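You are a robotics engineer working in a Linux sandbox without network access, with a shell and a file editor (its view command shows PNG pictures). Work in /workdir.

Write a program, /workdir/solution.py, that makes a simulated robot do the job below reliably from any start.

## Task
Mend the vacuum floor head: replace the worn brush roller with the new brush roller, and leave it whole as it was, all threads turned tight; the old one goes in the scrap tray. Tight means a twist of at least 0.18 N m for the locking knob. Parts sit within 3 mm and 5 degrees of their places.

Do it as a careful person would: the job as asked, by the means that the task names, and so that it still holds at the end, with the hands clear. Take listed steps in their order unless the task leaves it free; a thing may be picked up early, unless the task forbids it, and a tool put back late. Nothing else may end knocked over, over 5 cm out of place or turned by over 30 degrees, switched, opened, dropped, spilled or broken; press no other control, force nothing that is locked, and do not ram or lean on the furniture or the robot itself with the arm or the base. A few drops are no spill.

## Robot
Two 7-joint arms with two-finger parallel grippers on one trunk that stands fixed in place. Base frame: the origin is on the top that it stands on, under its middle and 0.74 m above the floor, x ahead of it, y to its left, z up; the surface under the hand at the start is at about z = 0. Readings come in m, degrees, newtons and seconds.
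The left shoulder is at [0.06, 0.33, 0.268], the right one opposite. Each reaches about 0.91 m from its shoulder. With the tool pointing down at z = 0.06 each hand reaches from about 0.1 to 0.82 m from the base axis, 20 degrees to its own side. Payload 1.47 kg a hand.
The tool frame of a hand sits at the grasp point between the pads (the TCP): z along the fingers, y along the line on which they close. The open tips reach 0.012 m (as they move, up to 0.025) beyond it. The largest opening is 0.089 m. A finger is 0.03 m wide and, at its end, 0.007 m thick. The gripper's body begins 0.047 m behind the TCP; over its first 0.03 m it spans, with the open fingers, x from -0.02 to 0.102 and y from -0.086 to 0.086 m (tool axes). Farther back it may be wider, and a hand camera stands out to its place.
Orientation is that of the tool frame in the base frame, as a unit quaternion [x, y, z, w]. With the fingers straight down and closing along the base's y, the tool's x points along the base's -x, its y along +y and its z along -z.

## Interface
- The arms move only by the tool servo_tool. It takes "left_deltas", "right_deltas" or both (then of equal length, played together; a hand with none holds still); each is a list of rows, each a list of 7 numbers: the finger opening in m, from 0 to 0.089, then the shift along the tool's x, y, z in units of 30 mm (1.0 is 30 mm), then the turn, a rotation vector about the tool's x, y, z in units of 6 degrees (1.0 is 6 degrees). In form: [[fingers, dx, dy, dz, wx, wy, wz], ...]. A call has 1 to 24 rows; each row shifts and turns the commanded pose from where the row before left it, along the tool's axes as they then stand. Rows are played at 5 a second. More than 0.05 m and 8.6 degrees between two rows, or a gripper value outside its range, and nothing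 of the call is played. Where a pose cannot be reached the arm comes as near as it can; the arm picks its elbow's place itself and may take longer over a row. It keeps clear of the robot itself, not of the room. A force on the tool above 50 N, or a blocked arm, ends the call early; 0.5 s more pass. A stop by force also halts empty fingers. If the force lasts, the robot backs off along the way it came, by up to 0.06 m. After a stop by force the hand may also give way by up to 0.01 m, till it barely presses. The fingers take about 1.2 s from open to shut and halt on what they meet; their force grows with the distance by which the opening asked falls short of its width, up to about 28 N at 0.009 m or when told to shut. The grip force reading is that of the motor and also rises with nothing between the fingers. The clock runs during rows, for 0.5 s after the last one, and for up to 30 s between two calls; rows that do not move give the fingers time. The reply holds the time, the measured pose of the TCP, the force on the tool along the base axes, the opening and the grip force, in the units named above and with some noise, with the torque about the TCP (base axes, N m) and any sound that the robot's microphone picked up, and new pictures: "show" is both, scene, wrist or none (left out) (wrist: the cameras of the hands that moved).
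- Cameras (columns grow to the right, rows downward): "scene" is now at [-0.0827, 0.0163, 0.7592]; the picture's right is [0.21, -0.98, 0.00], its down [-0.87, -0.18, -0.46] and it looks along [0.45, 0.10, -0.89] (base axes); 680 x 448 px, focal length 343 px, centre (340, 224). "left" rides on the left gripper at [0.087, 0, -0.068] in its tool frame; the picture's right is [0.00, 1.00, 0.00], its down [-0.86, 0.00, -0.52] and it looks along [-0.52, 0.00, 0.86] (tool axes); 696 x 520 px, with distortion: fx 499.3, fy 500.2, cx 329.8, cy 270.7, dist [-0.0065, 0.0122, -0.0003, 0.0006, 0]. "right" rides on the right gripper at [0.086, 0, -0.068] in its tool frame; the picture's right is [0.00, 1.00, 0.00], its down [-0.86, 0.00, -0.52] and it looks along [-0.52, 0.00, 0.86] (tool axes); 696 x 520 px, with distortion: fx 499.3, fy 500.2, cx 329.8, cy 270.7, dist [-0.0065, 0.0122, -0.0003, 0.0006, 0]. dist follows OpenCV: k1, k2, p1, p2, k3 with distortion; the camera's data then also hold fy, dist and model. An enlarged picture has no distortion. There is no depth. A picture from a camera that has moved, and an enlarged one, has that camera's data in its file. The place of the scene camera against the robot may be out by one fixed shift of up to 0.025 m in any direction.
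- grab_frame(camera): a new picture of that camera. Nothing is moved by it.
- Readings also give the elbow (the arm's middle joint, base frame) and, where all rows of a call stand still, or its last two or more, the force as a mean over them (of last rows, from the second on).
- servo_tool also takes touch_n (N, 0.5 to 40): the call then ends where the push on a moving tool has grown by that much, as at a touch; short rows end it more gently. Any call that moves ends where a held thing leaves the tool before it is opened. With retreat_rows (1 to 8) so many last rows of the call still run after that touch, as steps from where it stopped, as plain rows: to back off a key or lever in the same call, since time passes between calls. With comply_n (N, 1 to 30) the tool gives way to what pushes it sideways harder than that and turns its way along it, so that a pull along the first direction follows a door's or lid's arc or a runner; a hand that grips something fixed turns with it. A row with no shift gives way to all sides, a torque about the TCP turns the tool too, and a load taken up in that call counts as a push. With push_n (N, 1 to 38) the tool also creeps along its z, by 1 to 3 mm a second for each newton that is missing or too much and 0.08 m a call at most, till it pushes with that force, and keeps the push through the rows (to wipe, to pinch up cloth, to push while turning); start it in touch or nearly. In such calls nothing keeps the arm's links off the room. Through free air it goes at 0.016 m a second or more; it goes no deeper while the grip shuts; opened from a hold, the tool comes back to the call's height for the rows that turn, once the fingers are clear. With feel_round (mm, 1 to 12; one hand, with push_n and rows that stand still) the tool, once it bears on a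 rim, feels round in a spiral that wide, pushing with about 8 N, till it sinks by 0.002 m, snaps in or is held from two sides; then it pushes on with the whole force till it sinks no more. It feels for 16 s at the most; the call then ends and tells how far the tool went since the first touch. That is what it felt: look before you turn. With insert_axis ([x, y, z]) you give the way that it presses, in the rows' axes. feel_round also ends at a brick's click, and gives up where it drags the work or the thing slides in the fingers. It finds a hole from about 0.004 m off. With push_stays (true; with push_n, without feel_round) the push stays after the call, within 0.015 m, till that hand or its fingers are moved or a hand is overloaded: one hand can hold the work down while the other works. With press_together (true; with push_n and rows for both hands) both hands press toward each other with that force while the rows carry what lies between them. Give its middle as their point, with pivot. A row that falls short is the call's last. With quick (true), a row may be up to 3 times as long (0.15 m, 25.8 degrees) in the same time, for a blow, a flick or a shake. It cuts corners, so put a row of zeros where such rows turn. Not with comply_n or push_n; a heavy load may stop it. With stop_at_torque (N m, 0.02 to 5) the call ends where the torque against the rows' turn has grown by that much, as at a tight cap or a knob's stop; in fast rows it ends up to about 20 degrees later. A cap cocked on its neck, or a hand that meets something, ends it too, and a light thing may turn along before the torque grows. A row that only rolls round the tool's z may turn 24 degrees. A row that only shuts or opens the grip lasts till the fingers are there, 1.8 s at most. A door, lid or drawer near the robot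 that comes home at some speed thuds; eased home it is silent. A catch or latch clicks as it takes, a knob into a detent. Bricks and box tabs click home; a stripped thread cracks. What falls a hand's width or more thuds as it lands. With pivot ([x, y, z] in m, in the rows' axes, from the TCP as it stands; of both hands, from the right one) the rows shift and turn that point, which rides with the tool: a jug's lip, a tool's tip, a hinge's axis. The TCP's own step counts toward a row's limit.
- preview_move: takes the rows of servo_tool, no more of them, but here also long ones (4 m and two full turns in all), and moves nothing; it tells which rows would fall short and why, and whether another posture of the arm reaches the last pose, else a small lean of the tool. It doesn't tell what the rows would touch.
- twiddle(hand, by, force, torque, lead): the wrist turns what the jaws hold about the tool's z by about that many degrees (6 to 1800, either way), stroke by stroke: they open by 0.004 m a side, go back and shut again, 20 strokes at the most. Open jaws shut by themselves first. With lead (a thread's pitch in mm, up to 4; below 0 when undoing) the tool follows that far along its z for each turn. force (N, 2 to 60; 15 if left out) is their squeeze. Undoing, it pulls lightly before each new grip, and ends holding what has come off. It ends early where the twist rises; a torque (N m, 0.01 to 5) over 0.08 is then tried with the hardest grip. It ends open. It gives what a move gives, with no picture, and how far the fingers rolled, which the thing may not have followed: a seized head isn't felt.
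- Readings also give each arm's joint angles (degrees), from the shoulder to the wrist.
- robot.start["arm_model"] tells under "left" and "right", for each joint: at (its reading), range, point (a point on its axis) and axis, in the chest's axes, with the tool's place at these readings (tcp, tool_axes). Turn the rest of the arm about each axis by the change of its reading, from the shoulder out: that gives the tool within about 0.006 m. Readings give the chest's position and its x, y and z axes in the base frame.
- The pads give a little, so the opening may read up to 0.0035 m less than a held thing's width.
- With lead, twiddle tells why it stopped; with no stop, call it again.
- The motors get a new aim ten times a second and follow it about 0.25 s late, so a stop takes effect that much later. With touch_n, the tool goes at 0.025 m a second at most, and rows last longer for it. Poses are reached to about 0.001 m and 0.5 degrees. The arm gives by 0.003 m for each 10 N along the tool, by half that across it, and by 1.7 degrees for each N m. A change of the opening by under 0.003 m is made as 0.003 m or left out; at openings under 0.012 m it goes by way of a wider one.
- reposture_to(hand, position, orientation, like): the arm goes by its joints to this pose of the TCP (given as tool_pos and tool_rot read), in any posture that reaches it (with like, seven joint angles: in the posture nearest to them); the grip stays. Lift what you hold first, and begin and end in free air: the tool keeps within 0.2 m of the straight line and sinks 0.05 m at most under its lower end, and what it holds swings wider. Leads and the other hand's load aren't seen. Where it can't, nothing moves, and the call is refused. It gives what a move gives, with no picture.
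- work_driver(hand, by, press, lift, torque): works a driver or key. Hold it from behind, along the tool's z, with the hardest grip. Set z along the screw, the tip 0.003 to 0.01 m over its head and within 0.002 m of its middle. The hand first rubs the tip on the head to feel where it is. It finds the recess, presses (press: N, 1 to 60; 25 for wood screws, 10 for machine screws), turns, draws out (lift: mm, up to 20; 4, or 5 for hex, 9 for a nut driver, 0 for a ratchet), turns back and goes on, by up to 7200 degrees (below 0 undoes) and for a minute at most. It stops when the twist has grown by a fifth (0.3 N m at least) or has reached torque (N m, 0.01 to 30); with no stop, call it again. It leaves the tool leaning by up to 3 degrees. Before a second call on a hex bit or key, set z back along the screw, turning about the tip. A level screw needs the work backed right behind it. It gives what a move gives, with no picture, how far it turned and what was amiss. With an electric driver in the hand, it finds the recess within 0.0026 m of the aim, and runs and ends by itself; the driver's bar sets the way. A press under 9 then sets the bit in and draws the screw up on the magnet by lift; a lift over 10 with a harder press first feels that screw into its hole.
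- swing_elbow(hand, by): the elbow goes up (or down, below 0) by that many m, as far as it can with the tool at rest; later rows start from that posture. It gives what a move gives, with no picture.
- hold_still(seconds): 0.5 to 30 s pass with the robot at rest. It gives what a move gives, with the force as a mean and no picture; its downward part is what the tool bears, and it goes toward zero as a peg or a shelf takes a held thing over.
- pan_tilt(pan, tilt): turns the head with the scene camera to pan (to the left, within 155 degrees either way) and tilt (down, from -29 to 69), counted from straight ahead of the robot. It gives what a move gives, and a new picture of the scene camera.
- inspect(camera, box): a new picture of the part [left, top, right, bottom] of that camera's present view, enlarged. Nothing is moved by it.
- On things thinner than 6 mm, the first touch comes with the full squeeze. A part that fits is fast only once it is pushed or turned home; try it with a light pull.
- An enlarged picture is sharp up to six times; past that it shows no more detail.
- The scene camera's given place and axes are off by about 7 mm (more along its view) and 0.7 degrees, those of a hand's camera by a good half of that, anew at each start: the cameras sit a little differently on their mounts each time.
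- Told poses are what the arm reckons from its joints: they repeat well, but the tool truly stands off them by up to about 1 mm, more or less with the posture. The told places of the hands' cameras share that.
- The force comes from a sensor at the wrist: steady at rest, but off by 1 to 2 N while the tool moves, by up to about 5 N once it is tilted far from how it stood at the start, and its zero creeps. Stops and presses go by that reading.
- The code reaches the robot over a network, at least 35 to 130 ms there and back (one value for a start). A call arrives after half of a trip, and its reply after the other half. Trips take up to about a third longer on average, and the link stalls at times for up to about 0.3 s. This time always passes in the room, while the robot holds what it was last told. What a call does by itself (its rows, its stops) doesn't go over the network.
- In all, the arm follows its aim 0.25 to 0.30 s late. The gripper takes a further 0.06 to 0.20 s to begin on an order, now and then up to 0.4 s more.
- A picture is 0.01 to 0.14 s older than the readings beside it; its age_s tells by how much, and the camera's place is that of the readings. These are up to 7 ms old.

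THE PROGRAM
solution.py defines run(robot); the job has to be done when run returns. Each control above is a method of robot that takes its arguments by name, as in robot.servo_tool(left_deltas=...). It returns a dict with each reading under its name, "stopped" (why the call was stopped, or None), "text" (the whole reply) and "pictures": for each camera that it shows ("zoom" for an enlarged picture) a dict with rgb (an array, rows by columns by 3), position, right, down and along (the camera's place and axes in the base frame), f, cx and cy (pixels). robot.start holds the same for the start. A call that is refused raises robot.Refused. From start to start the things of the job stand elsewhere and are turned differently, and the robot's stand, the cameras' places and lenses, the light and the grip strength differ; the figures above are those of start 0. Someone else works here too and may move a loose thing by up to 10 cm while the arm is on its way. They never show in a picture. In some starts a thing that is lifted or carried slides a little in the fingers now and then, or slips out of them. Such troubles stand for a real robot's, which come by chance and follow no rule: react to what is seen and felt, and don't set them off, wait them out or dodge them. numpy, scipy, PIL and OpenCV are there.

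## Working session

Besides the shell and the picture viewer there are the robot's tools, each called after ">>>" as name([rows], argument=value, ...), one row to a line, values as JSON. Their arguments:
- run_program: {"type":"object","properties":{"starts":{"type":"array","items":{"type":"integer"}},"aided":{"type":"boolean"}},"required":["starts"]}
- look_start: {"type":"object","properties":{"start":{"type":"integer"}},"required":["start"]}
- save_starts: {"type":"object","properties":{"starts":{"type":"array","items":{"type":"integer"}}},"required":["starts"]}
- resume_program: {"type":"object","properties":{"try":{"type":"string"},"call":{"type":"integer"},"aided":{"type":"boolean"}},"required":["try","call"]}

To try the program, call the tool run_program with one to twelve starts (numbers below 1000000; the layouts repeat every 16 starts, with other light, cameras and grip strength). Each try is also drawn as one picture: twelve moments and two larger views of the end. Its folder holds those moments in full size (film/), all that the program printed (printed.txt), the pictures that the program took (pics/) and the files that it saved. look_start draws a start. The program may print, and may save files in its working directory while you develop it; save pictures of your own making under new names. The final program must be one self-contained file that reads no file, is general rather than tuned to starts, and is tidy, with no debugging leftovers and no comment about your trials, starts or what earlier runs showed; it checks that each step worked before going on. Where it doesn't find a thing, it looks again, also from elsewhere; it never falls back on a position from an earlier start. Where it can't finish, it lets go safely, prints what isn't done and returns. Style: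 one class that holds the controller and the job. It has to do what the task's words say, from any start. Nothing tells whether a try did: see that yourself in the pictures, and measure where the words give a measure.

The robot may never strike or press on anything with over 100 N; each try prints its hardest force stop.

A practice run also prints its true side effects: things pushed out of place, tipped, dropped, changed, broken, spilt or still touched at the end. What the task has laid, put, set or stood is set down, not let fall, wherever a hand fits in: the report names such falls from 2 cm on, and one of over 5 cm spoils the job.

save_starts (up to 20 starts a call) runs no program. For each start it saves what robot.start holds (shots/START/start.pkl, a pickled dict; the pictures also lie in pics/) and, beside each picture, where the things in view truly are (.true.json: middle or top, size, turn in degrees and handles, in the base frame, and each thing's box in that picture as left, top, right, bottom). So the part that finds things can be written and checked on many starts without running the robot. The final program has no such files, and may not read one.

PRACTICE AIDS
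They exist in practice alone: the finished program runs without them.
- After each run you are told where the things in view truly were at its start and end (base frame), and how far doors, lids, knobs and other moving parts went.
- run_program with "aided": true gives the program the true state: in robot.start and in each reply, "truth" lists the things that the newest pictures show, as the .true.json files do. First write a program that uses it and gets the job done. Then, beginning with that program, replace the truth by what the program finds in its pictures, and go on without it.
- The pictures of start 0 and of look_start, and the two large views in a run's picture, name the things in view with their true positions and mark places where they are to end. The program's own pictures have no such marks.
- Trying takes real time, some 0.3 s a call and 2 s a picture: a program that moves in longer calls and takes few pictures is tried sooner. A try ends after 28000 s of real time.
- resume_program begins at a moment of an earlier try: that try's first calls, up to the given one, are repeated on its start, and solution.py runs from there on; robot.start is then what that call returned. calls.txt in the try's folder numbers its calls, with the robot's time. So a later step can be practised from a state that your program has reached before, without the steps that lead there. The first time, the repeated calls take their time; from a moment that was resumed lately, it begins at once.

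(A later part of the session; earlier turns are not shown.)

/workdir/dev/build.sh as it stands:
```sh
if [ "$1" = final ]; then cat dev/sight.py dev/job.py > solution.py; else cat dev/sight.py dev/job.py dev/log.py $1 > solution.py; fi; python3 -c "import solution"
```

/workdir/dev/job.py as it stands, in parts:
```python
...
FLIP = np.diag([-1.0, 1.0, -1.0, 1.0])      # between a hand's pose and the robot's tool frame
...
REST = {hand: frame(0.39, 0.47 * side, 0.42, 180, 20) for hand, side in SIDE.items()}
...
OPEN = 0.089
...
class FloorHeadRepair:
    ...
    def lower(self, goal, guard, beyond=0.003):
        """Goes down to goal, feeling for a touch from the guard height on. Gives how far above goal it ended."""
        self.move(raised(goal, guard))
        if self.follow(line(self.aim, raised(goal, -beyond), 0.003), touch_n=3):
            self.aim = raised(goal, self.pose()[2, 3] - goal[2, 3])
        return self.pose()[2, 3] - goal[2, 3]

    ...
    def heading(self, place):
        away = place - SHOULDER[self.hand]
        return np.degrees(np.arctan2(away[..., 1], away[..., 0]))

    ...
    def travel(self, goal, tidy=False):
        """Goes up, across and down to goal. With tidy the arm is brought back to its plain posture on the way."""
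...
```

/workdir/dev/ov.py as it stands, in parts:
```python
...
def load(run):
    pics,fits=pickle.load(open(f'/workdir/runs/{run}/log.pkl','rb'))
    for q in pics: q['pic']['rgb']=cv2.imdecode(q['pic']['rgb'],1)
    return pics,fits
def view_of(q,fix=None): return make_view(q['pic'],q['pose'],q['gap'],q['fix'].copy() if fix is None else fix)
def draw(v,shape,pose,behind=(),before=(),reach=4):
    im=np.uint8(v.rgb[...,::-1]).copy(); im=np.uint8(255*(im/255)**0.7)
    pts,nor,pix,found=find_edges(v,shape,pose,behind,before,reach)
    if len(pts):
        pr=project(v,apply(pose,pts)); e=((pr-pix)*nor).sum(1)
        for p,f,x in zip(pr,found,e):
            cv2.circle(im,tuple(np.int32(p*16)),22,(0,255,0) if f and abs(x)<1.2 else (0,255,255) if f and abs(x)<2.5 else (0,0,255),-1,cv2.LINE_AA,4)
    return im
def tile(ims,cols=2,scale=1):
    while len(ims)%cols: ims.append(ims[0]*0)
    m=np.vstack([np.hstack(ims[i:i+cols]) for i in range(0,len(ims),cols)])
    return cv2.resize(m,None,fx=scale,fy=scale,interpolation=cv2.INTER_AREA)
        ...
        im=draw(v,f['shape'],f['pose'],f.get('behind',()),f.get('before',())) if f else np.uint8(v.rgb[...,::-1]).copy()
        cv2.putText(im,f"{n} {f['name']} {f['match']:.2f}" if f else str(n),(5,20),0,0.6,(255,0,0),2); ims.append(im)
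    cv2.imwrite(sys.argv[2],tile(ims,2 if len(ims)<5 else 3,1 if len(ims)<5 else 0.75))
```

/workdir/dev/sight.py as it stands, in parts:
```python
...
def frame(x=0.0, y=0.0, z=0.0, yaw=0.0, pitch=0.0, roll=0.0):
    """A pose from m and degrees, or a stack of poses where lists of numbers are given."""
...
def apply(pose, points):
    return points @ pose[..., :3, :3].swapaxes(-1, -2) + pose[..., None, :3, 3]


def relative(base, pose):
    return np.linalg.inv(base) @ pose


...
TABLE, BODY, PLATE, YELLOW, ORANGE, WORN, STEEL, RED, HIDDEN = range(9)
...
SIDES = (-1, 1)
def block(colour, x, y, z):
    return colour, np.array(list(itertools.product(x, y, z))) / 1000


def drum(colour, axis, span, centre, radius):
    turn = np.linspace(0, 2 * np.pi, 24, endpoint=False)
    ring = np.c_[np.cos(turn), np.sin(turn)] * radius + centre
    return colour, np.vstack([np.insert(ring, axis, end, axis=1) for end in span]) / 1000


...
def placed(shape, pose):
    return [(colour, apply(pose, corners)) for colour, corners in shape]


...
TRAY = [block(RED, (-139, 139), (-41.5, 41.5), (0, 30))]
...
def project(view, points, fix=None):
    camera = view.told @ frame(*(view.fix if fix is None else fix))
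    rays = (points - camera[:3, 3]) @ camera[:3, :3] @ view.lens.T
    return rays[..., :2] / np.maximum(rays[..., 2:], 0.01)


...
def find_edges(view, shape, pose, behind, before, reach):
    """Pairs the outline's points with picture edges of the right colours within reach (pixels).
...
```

```bash
cd /workdir && python3 dev/sum.py 022_start0 224 240 | cut -c1-230; echo; python3 dev/sum.py 022_start10 38 50 | cut -c1-260; python3 dev/ov.py 022_start14 /tmp/a.png 245:worn 245:tray 247 261 263 265
```

```text
#224 r n1 (310.5 58.9 60.1|-43.7 0.1 0.2) e0.3/0.2 F[-0.2 0.0 0.3] Mz01 g0.012 J3,7 40.5,-64.6
in_hand (11.5 0 -60.2|0 -0.1 -0.2)
> lift plate
#225 r n5 {touch_n: 4.5} (309.6 59 85.0|-43.7 0 0.3) e0.6/0.3 F[-0.2 -0.1 -0.8] Mz0 g0.012 J3,7 43.0,-67.5
#226 r n1 (309.9 58.6 100.2|-43.7 0 0.3) e0.5/0.3 F[-0.1 0.0 -0.7] Mz0 g0.012 J3,7 44.3,-69.4
> park plate
#227 r n24 (318.6 -362.3 99.5|-71 0 0.2) e0.7/0.1 F[-0.3 0.0 -0.6] Mz0 g0.012 J3,7 10.7,-122.1
#228 r n8 (236.7 -509.5 100.4|-74.8 -0.1 0.4) e0.6/0.3 F[-0.2 -0.1 -0.9] Mz01 g0.012 J3,7 -9.3,-145.7
#229 r n2 L (236.8 -509.2 100.3|-74.8 -0.1 0.4) e0.4/0.3 F[-0.3 0.2 -0.8] Mz01 g0.012 J3,7 -9.3,-145.7
> track_held
fit plate v1 m0.83 (240.9 -520.1 40.1|-74.8 0.1 0.4) moved 0.7 err [ 0.7 -0.8 0.1]
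in_hand (11.5 0 -60.2|0 -0.1 -0.2)
> lower
#230 r n2 (237.1 -508.7 72.4|-74.8 -0.1 0.4) e0.5/0.3 F[-0.4 0.1 -0.2] Mz01 g0.012 J3,7 -10.2,-145.5
#231 r n16 {touch_n: 3} (236.8 -508.7 40.9|-74.8 0.1 0.3) e16.7/0.2 F[-0.1 0.2 0.1] Mz01 g0.012 J3,7 -11.4,-145.7 STOP12 the force on the tool changed by as much as was a
short 8.7
!! take off the plate: the spot isnt free
> let_go
> park plate
#232 r n3 (236.4 -508.6 99.7|-74.7 -0.1 0.2) e0.7/0.3 F[0.0 -0.1 -0.7] Mz01 g0.012 J3,7 -10.5,-144.9
#233 r n24 (414.4 -31.7 99.3|-66.6 0.1 0.1) e0.8/0.2 F[-0.2 -0.3 -0.6] Mz0 g0.012 J3,7 34.5,-66.4
#234 r n24 (328.2 338.9 98.6|-61.7 -0.1 0.3) e141.6/1.7 F[0.2 -0.4 -0.2] Mz0 g0.012 J3,7 26.5,-44.8
TEXT [right hand out of reach approached as far as the arm can: row 18 (row 18: the arm is stretched; short by 0.021 m and 0 degrees)]
#235 r n2 (328.6 338.8 99.1|-61.8 -0.1 0.3) e141.9/1.9 F[-0.1 -0.1 -0.6] Mz01 g0.012 J3,7 26.5,-44.8
#236 r n6 (327.5 339.4 98.4|-61.7 0 0.4) e140.9/1.7 F[-0.1 0.2 -0.5] Mz01 g0.012 J3,7 26.6,-44.6
TEXT [right hand out of reach approached as far as the arm can: row 1 (row 1: the arm is stretched; short by 0.023 m and 0 degrees)]
#237 r n2 (327.9 339.3 98.6|-61.8 0 0.4) e141.2/1.9 F[-0.1 -0.3 -0.7] Mz0 g0.012 J3,7 26.6,-45.1
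#238 r n6 (326.7 339.7 98.6|-61.3 0 0.4) e140.3/1.4 F[-0.1 0.0 -0.6] Mz0 g0.012 J3,7 26.0,-46.3
TEXT [right hand out of reach approached as far as the arm can: row 1 (row 1: the arm is stretched; short by 0.022 m and 0 degrees)]
#239 r n2 (326.8 339.7 98.5|-61.3 0 0.3) e140.4/1.3 F[-0.2 -0.1 -0.8] Mz0.01 g0.012 J3,7 26.2,-45.9
While letting go: the hand doesnt get there
> park plate
#240 r n1 (326.8 339.5 100.5|-61.3 0.1 0.4) e0.5/0.1 F[0.0 0.0 -0.5] Mz01 g0.012 J3,7 26.2,-46

#38 l n2 L (180.4 117.2 150.6|-16.9 -0.1 0.1) e0.6/0.3 F[-0.2 0.2 0.0] Mz0.02 g0.0888 J3,7 27.3,-155
fit head v4 m0.88 (205.1 66.7 0.0|4.6 0 0) moved 3.6 err [-0.5 -0.3 0. ]
fix [ 1.7 -1.1 -3.5 -0.3 0.1 -0. ]
> attempt calibrate the right camera right
> calibrate right
#39 l n1 (179.9 117.5 170.2|-16.9 -0.1 0) e0.6/0.3 F[-0.2 0.1 -0.1] Mz0.02 g0.0888 J3,7 25.7,-154.8
#40 l n24 (355.4 277 283.8|162 18 -0.2) e0.8/0.2 F[-0.1 0.0 0.0] Mz01 g0.0888 J3,7 26.7,-38.2
#41 l n9 (390.2 470.1 420.1|179.9 19.8 -0.1) e0.2/0.2 F[-0.2 0.1 -0.2] Mz0.01 g0.0888 J3,7 13.1,-39.5
#42 l repos n0 (390.1 470.5 420.3|179.8 20.1 -0.3) e0.0/0 F[-0.1 -0.1 0.4] Mz0 g0.0888 J3,7 -0.1,-30
#43 r n24 (222.2 -12.1 250.9|-8.7 11.4 0.2) e1.3/0.4 F[0.1 -0.4 0.0] Mz01 g0.0888 J3,7 20.6,-125
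#44 r n5 (143.4 119.5 220.5|22.6 10.1 0.3) e9.1/1.8 F[-0.2 -0.3 -0.2] Mz0 g0.0888 J3,7 33.2,-129.2
TEXT [right hand out of reach approached as far as the arm can: row 5 (row 5: the arm would meet the other arm; short by 0.009 m and 2 degrees)]
REFUSED reposture_to it found no way there; nothing moved
#45 r n2 (144.3 118.9 220.5|22.5 10 0.3) e10.1/2 F[0.1 -0.4 0.0] Mz0 g0.0888 J3,7 33.2,-129.2
#46 r n1 (144.3 118.9 220.5|22.5 10 0.3) e10.1/2 F[-0.1 -0.4 -0.2] Mz0 g0.0888 J3,7 33.2,-129.2
TEXT [right hand out of reach approached as far as the arm can: row 1 (row 1: the arm would meet the other arm; short by 0.01 m and 2 degrees)]
#47 r n2 (144.3 118.9 220.5|22.5 10 0.3) e10.1/2 F[-0.1 -0.5 -0.3] Mz0 g0.0888 J3,7 33.2,-129.2
#48 r n1 (144.3 118.9 220.5|22.5 10 0.3) e10.1/2 F[0.0 -0.4 0.0] Mz0 g0.0888 J3,7 33.2,-129.2
TEXT [right hand out of reach approached as far as the arm can: row 1 (row 1: the arm would meet the other arm; short by 0.01 m and 2 degrees)]
#49 r n2 (144.3 118.9 220.5|22.5 10 0.3) e10.1/2 F[-0.2 -0.4 -0.1] Mz0 g0.0888 J3,7 33.2,-129.2
!! calibrate the right camera: the hand doesnt get there
> let_go
#50 r n1 (144.3 118.9 220.5|22.5 10 0.3) e0.0/0 F[-0.2 -0.7 0.0] Mz0 g0.0888 J3,7 33.2,-129.2Traceback (most recent call last):
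  File "/workdir/dev/ov.py", line 24, in <module>
    n,_,name=a.partition(':'); n=int(n); i=[k for k,q in enumerate(pics) if q['n']==n][0]; q=pics[i]
                                           ~~~~~~~~~~~~~~~~~~~~~~~~~~~~~~~~~~~~~~~~~~~^^^
IndexError: list index out of range
```

```bash
cd /workdir && grep -n "{'show" runs/022_start14/log.txt | sed -n 27,36p | cut -c1-90; python3 - <<'EOF'
import sys; sys.path.insert(0,'/workdir/dev')
from ov import *
ims=[]
pics,fits=load('022_start0'); q=[q for q in pics if q['n']==229][0]; ims.append(q['pic']['rgb'][...,::-1].copy())
m=cv2.imread('runs/022_start0/map.png'); m=cv2.resize(m,None,fx=1.5,fy=1.5); im=ims[0]*0; im[:m.shape[0],:m.shape[1]]=m; ims.append(im)
pics,fits=load('022_start14')
for n in sorted({f['n'] for f in fits if 244<=f['n']<=265 and f['nv']==1})[:5]:
    q=[q for q in pics if q['n']==n][0]; v=view_of(q); f=[f for f in fits if f['n']==n][-1]
    im=draw(v,f['shape'],f['pose'],f['behind'],f['before']); cv2.putText(im,f"{n} {f['name']} {f['match']:.2f}",(5,20),0,0.6,(255,0,0),2); ims.append(im)
cv2.imwrite('/tmp/a.png',tile(ims[:6],3,0.75))
EOF
```

```text
343:    #234 t428.2 r servo n2 {'show': 'wrist'} (219.5 126.3 192.5|-111.3 0.3 0.2) e0.3/0
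346:    #236 t430.8 r servo n2 {'show': 'wrist'} (219.9 127.0 93.1|-111.3 -0.2 -0.1) e0.8/
353:    #240 t436.6 r servo n2 {'show': 'wrist'} (219.0 126.3 45.1|-111.5 -0.1 -0.1) e0.3/
362:    #245 t446.3 r servo n2 {'show': 'wrist'} (341.5 -254.6 119.3|-179.9 0.0 0.0) e0.8/
372:    #247 t451.3 r servo n2 {'show': 'wrist'} (500.4 -354.4 99.3|-90.2 -0.3 0.0) e0.9/0
387:    #255 t464.5 r servo n2 {'show': 'wrist'} (334.1 -195.1 275.0|-122.3 -0.1 0.2) e1.2
389:    #257 t468.6 r servo n2 {'show': 'wrist'} (362.6 -282.4 275.7|157.9 -0.1 0.1) e0.3/
396:    #260 t475.4 r servo n2 {'show': 'wrist'} (500.1 -354.8 184.7|-90.0 0.0 0.0) e0.3/0
400:    #262 t478.3 r servo n2 {'show': 'wrist'} (516.0 -355.6 84.8|-89.0 0.2 0.1) e0.6/0.
407:    #265 t483.1 r servo n2 {'show': 'wrist'} (516.3 -356.9 34.8|-89.0 0.2 0.1) e0.5/0.
```

View /tmp/a.png

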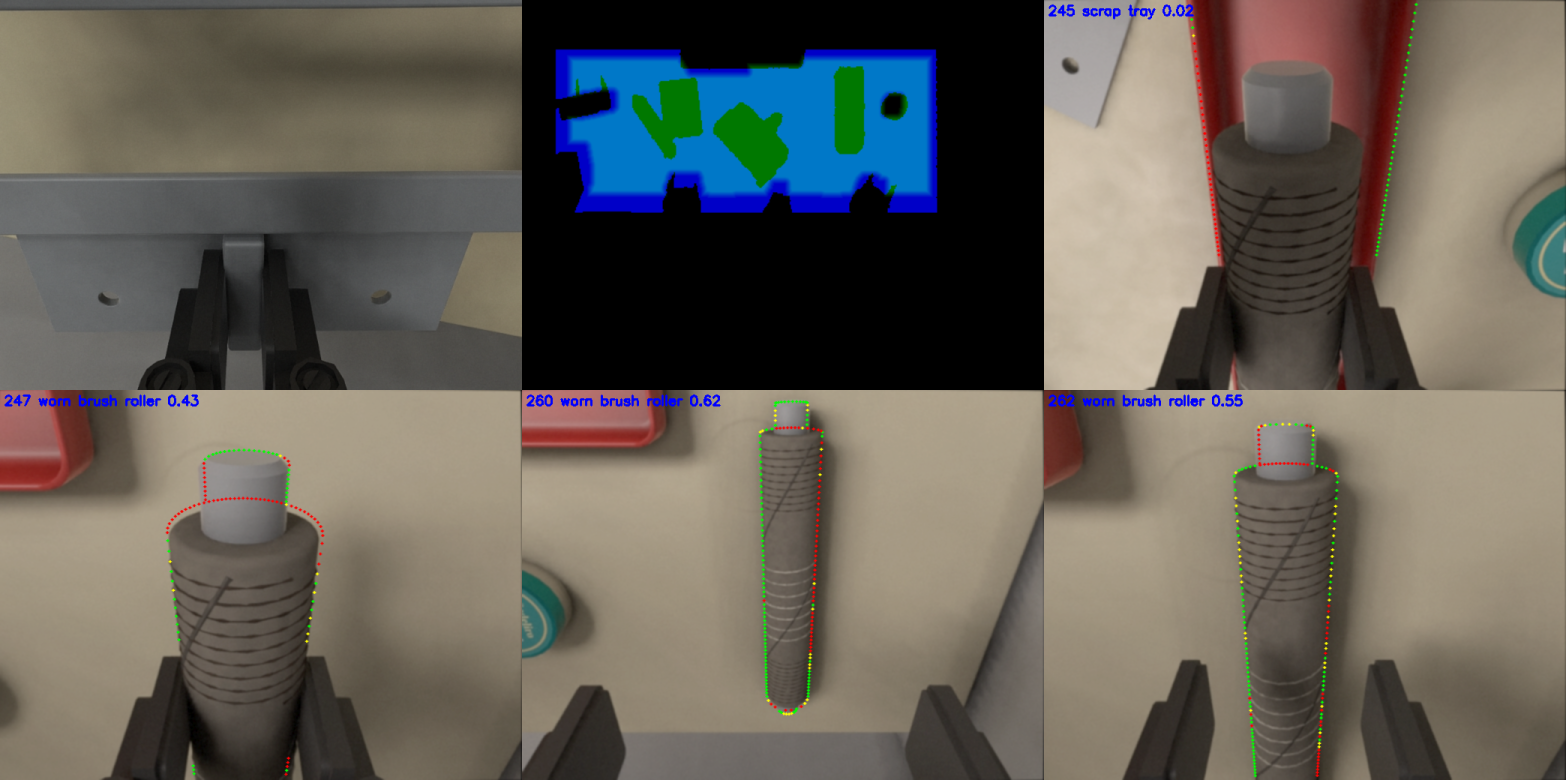

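```bash
cd /workdir && sed -n 355,358p runs/022_start14/log.txt | cut -c1-150; cat > dev/x3.py <<'EOF'
def prev(J, px, poses):
    rows=[]; aim=J.aim
    for pose in poses:
        step = relative(aim @ FLIP, pose @ FLIP); aim=pose
        rows.append(np.r_[OPEN, step[:3, 3] / 0.03, Rotation.from_matrix(step[:3, :3]).as_rotvec(degrees=True) / 6].round(6).tolist())
    return px.r.preview_move(**{J.hand+'_deltas':rows})
def go(J, px):
    first=True
    for rest in (REST['left'], frame(0.30,0.72,0.33,240,0)):
        J.hand='left'; J.aim=J.pose(); J.travel(rest,tidy=True)
        J.hand='right'; J.aim=J.pose(); J.travel(frame(0.35,-0.05,0.2,225),tidy=True)
        for z in (0.045,0.2):
          for twist in (-100,0,100):
            print('z',z,'twist',twist)
            for x in (0.25,0.19,0.15,0.11):
                out=''
                for y in (0.24,0.18,0.12,0.06,0.0,-0.06):
                    goal=frame(x,y,z,J.heading(np.array([x,y]))-180-twist)
                    mid=frame(0.33,y*0.5,0.2,J.heading(np.array([0.33,y*0.5]))-180-twist)
                    r=prev(J,px,[mid,goal])
                    if first: print({k:v for k,v in r.items()}); first=False
                    t=r['text']; k='A' if 'other arm' in t else 'X' if 'short' in t and 'none' not in t.lower() else '.'
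                    if k!='.' and k not in seen: seen.add(k); print(r)
                    out+=k
                print('  x',x,out)
seen=set()
EOF
sh dev/build.sh dev/x3.py
```

```text
    #241 t438.2 r servo n1  (218.9 126.4 45.2|-111.5 -0.0 -0.2) e0.3/0.2 F[-0.5, 0.7, 0.2] Mz0.01 g0.036 J3,7 2.3,3.0 
  in_hand (45.1 0.0 -19.2|0.0 0.1 0.1)
> lift worn brush roller
    #242 t439.8 r servo n5 {'touch_n': 4.5} (219.6 126.5 70.4|-111.5 0.1 -0.1) e0.5/0.1 F[-0.1, 0.3, -1.0] Mz0.01 g0.036 J3,7 2.6,2.9 
```

>>> run_program(starts=[10])

```text
start 10: the program ran to its end; ended at 49 s after 296 calls; force stops 0; side effects: none; picture: runs/023_start10/film.png
truly, at the start (base frame, m): vacuum floor head middle [0.193, 0.066, 0.024], turned -86.0 degrees; new brush roller middle [0.355, 0.421, 0.018], turned 173.0 degrees; sole plate middle [0.16, 0.063, 0.037], turned -86.0 degrees; locking knob middle [0.202, 0.117, 0.039], turned -86.0 degrees; locking knob middle [0.209, 0.017, 0.039], turned -86.0 degrees; worn brush roller middle [0.13, 0.061, 0.026], turned -86.0 degrees; scrap tray top [0.35, -0.31, 0.004], turned -90.0 degrees; leaflet middle [0.484, -0.032, 0.133], turned -89.0 degrees; brush rest middle [0.34, 0.285, 0.013], turned -90.0 degrees; motor filters box middle [0.38, 0.59, 0.07], turned -78.0 degrees; scrap tray middle [0.35, -0.31, 0.015], turned -90.0 degrees
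truly, at the end (base frame, m): vacuum floor head middle [0.193, 0.066, 0.024], turned -86.0 degrees; new brush roller middle [0.355, 0.421, 0.018], turned 173.0 degrees; sole plate middle [0.16, 0.063, 0.037], turned -86.0 degrees; locking knob middle [0.202, 0.117, 0.039], turned -86.0 degrees; locking knob middle [0.209, 0.017, 0.039], turned -86.0 degrees; worn brush roller middle [0.13, 0.061, 0.026], turned -86.0 degrees; scrap tray top [0.35, -0.31, 0.004], turned -90.0 degrees; leaflet middle [0.484, -0.032, 0.133], turned -89.0 degrees; motor filters box middle [0.38, 0.59, 0.07], turned -78.0 degrees; scrap tray middle [0.35, -0.31, 0.015], turned -90.0 degrees; brush rest middle [0.34, 0.285, 0.013], turned -90.0 degrees
```

```bash
cd /workdir; grep -v "^    #" runs/023_start10/log.txt | cut -c1-900
```

```text
z 0.045 twist -100
{'stopped': None, 'text': 'every row is in reach', 'every row is in reach': '', 'pictures': {}}
  x 0.25 ......
  x 0.19 ......
{'stopped': None, 'text': 'right hand would fall short: row 2 (row 2: the arm would meet the other arm; short by 0.048 m and 4.0 degrees; no clear posture reaches the last pose from here; it does with the tool turned by [0.0, 15.0, 0.0] degrees about the base axes)', 'right hand would fall short': 'row 2 (row 2: the arm would meet the other arm; short by 0.048 m and 4.0 degrees; no clear posture reaches the last pose from here; it does with the tool turned by [0.0, 15.0, 0.0] degrees about the base axes)', 'pictures': {}}
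  x 0.15 A.....
{'stopped': None, 'text': "right hand would fall short: row 2 (row 2: the arm would meet the robot's body; short by 0.01 m and 1.0 degrees; no clear posture reaches the last pose from here; it does with the tool turned by [-11.0, 10.0, 0.0] degrees about the base axes)", 'right hand would fall short': "row 2 (row 2: the arm would meet the robot's body; short by 0.01 m and 1.0 degrees; no clear posture reaches the last pose from here; it does with the tool turned by [-11.0, 10.0, 0.0] degrees about the base axes)", 'pictures': {}}
  x 0.11 AA..X.
z 0.045 twist 0
  x 0.25 ......
  x 0.19 ......
  x 0.15 A.....
  x 0.11 AA..X.
z 0.045 twist 100
  x 0.25 ......
  x 0.19 ......
  x 0.15 A.....
  x 0.11 AA....
z 0.2 twist -100
  x 0.25 A.....
  x 0.19 AA....
  x 0.15 AA....
  x 0.11 AAA...
z 0.2 twist 0
  x 0.25 ......
  x 0.19 AA....
  x 0.15 AA....
  x 0.11 AAA...
z 0.2 twist 100
  x 0.25 ......
  x 0.19 A.....
  x 0.15 AA....
  x 0.11 AA....
z 0.045 twist -100
  x 0.25 ......
  x 0.19 A.....
  x 0.15 A.....
  x 0.11 A...X.
z 0.045 twist 0
  x 0.25 ......
  x 0.19 A.....
  x 0.15 A.....
  x 0.11 AX..X.
z 0.045 twist 100
  x 0.25 ......
  x 0.19 A.....
  x 0.15 A.....
  x 0.11 A.....
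z 0.2 twist -100
  x 0.25 A.....
  x 0.19 A.....
  x 0.15 AA....
  x 0.11 AA....
z 0.2 twist 0
  x 0.25 A.....
  x 0.19 A.....
  x 0.15 AA....
  x 0.11 AAA...
z 0.2 twist 100
  x 0.25 ......
  x 0.19 A.....
  x 0.15 AA....
  x 0.11 AA....
```

```bash
cd /workdir && cat > dev/refit.py <<'EOF'
import sys; sys.path.insert(0,'/workdir/dev')
from ov import *
def locate(S,P):
    out=[];C=np.vstack([c for _,c in S]); A=[];B=[];o=0
    for _,c in S:
        i,j=np.triu_indices(len(c),1); A+=list(i+o);B+=list(j+o);o+=len(c)
    A=np.array(A);B=np.array(B); e=C[B]-C[A]; L=(e*e).sum(1)+1e-18
    for p in P:
        t=np.clip(((p-C[A])*e).sum(1)/L,0,1); dd=np.linalg.norm(C[A]+e*t[:,None]-p,axis=1); k=dd.argmin(); out.append((A[k],B[k],t[k]))
    o=np.array(out); return o[:,0].astype(int),o[:,1].astype(int),o[:,2]
def refit(model,D,groups,reaches=(20,12,8,5,4),fixed=()):
    """groups: (views,pose,slack6,behind)"""
    groups=[list(g) for g in groups]; keys=[k for k in D if k not in fixed]; nd=len(keys); D0=dict(D)
    for reach in reaches:
        N=nd+6*len(groups); obs=[]; S=model(SimpleNamespace(**D)); C=np.vstack([c for _,c in S]); dC=[np.vstack([c for _,c in model(SimpleNamespace(**{**D,k:D[k]+1}))])-C for k in keys]; sh=[]
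        for gi,(V,pose,slack,behind) in enumerate(groups):
            for v in V:
                P,Nn,Se,ok=find_edges(v,S,pose,behind,(),reach)
                if ok.sum()<5: continue
                n=len(ok); P,Nn,Se=P[ok],Nn[ok],Se[ok]; ia,ib,t=locate(S,P)
                res=lambda P,pose:((project(v,apply(pose,P))-Se)*Nn).sum(1)
                r=res(P,pose); J=np.zeros((len(r),N)); sh.append(round(float((abs(r)<1.5).sum()/n),2))
                for k in range(nd): J[:,k]=(res(P+0.01*(dC[k][ia]*(1-t[:,None])+dC[k][ib]*t[:,None]),pose)-r)/0.01
                for k in range(6): J[:,nd+6*gi+k]=(res(P,pose@frame(*(1e-3*slack[k]*np.eye(6)[k])))-r)/1e-3
                obs.append((J,r))
        J=np.vstack([o[0] for o in obs]); r=np.concatenate([o[1] for o in obs]); pw=np.r_[np.full(nd,.3),np.ones(N-nd)]; p0=np.r_[[D[k]-D0[k] for k in keys],np.zeros(N-nd)]; x=np.zeros(N)
        for _ in range(8):
            w=1/(1+((r+J@x)/(reach/4))**2); x=np.linalg.solve(J.T@(J*w[:,None])+np.diag(pw**2),-J.T@(w*r)-pw**2*p0)
        for k,d in zip(keys,x): D[k]+=d
        for gi,g in enumerate(groups): g[1]=g[1]@frame(*(x[nd+6*gi:][:6]*g[2]))
    print({k:round(float(v),1) for k,v in D.items()},sh); return groups
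EOF
cat > /tmp/k.py <<'EOF'
import sys; sys.path.insert(0,'/workdir/dev')
from refit import *
pics,fits=load('022_start14'); Q={q['n']:q for q in pics}
fr=pics[-1]['fix']
print([ (f['n'],f['nv'],f['name'][:5],round(f['match'],2)) for f in fits if f['nv']>1 and f['n']>240][:12])
tray=lambda d:[block(RED,(-d.x+d.c,d.x-d.c),(-d.y,d.y),(d.z0,d.z)),block(RED,(-d.x,d.x),(-d.y+d.c,d.y-d.c),(d.z0,d.z))]
D=dict(x=139,y=41.5,z=30,z0=1,c=4)
V=[view_of(q,fr) for q in pics if q['hand']=='right' and any(t['name']=='scrap tray' for t in q['truth']) and q['gap']>0.08][:14]
G=refit(tray,D,[(V,frame(0.3,-0.26),np.array([.02,.02,0,10,0,0]),())]); print(G[0][1][:3,3])
ims=[draw(view_of(Q[n]),tray(SimpleNamespace(**D)),G[0][1]) for n in (255,257,245)]
worn=lambda d:[*(drum(STEEL,0,(d.l*s,d.e*s),(0,0),d.j) for s in SIDES),drum(WORN,0,(-d.l,d.l),(0,0),d.r)]
D=dict(l=105,e=120,j=9,r=17)
W=[]
for n in (260,262,265):
    t=[t for t in Q[n]['truth'] if 'worn' in t['name']][0]; W.append(([view_of(Q[n])],frame(*t['centre'],t['yaw']),np.array([.002,.002,0,1,0,0]),()))
for n in (245,247): W.append(([view_of(Q[n])],Q[n]['pose']@frame(0.045,0,-0.0192),np.array([.001,.001,0.0003,1,1,0]),placed(TRAY,G[0][1])))
G=refit(worn,D,W)
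ims+=[draw(G[i][0][0],worn(SimpleNamespace(**D)),G[i][1],G[i][3]) for i in (1,3,4)]
cv2.imwrite('/tmp/a.png',tile(ims,3,0.75))
EOF
python3 /tmp/k.py
```

```text
[(257, 2, 'scrap', np.float64(0.85)), (257, 2, 'scrap', np.float64(0.01)), (257, 2, 'scrap', np.float64(0.02)), (271, 2, 'worn ', np.float64(0.56)), (271, 2, 'worn ', np.float64(0.34)), (271, 2, 'worn ', np.float64(0.26)), (271, 2, 'worn ', np.float64(0.28)), (271, 2, 'worn ', np.float64(0.28)), (271, 2, 'worn ', np.float64(0.35)), (286, 2, 'worn ', np.float64(0.55)), (286, 2, 'worn ', np.float64(0.33)), (286, 2, 'worn ', np.float64(0.32))]
{'x': 139.3, 'y': 41.7, 'z': 29.5, 'z0': 3.9, 'c': 4.9} [1.0, 0.96, 0.96, 0.84, 0.9, 0.99, 0.79, 0.93, 1.0]
[ 0.30184656 -0.26004052  0.        ]
{'l': 102.4, 'e': 119.0, 'j': 9.8, 'r': 18.2} [0.68, 0.61, 0.71, 0.56, 0.69]
```

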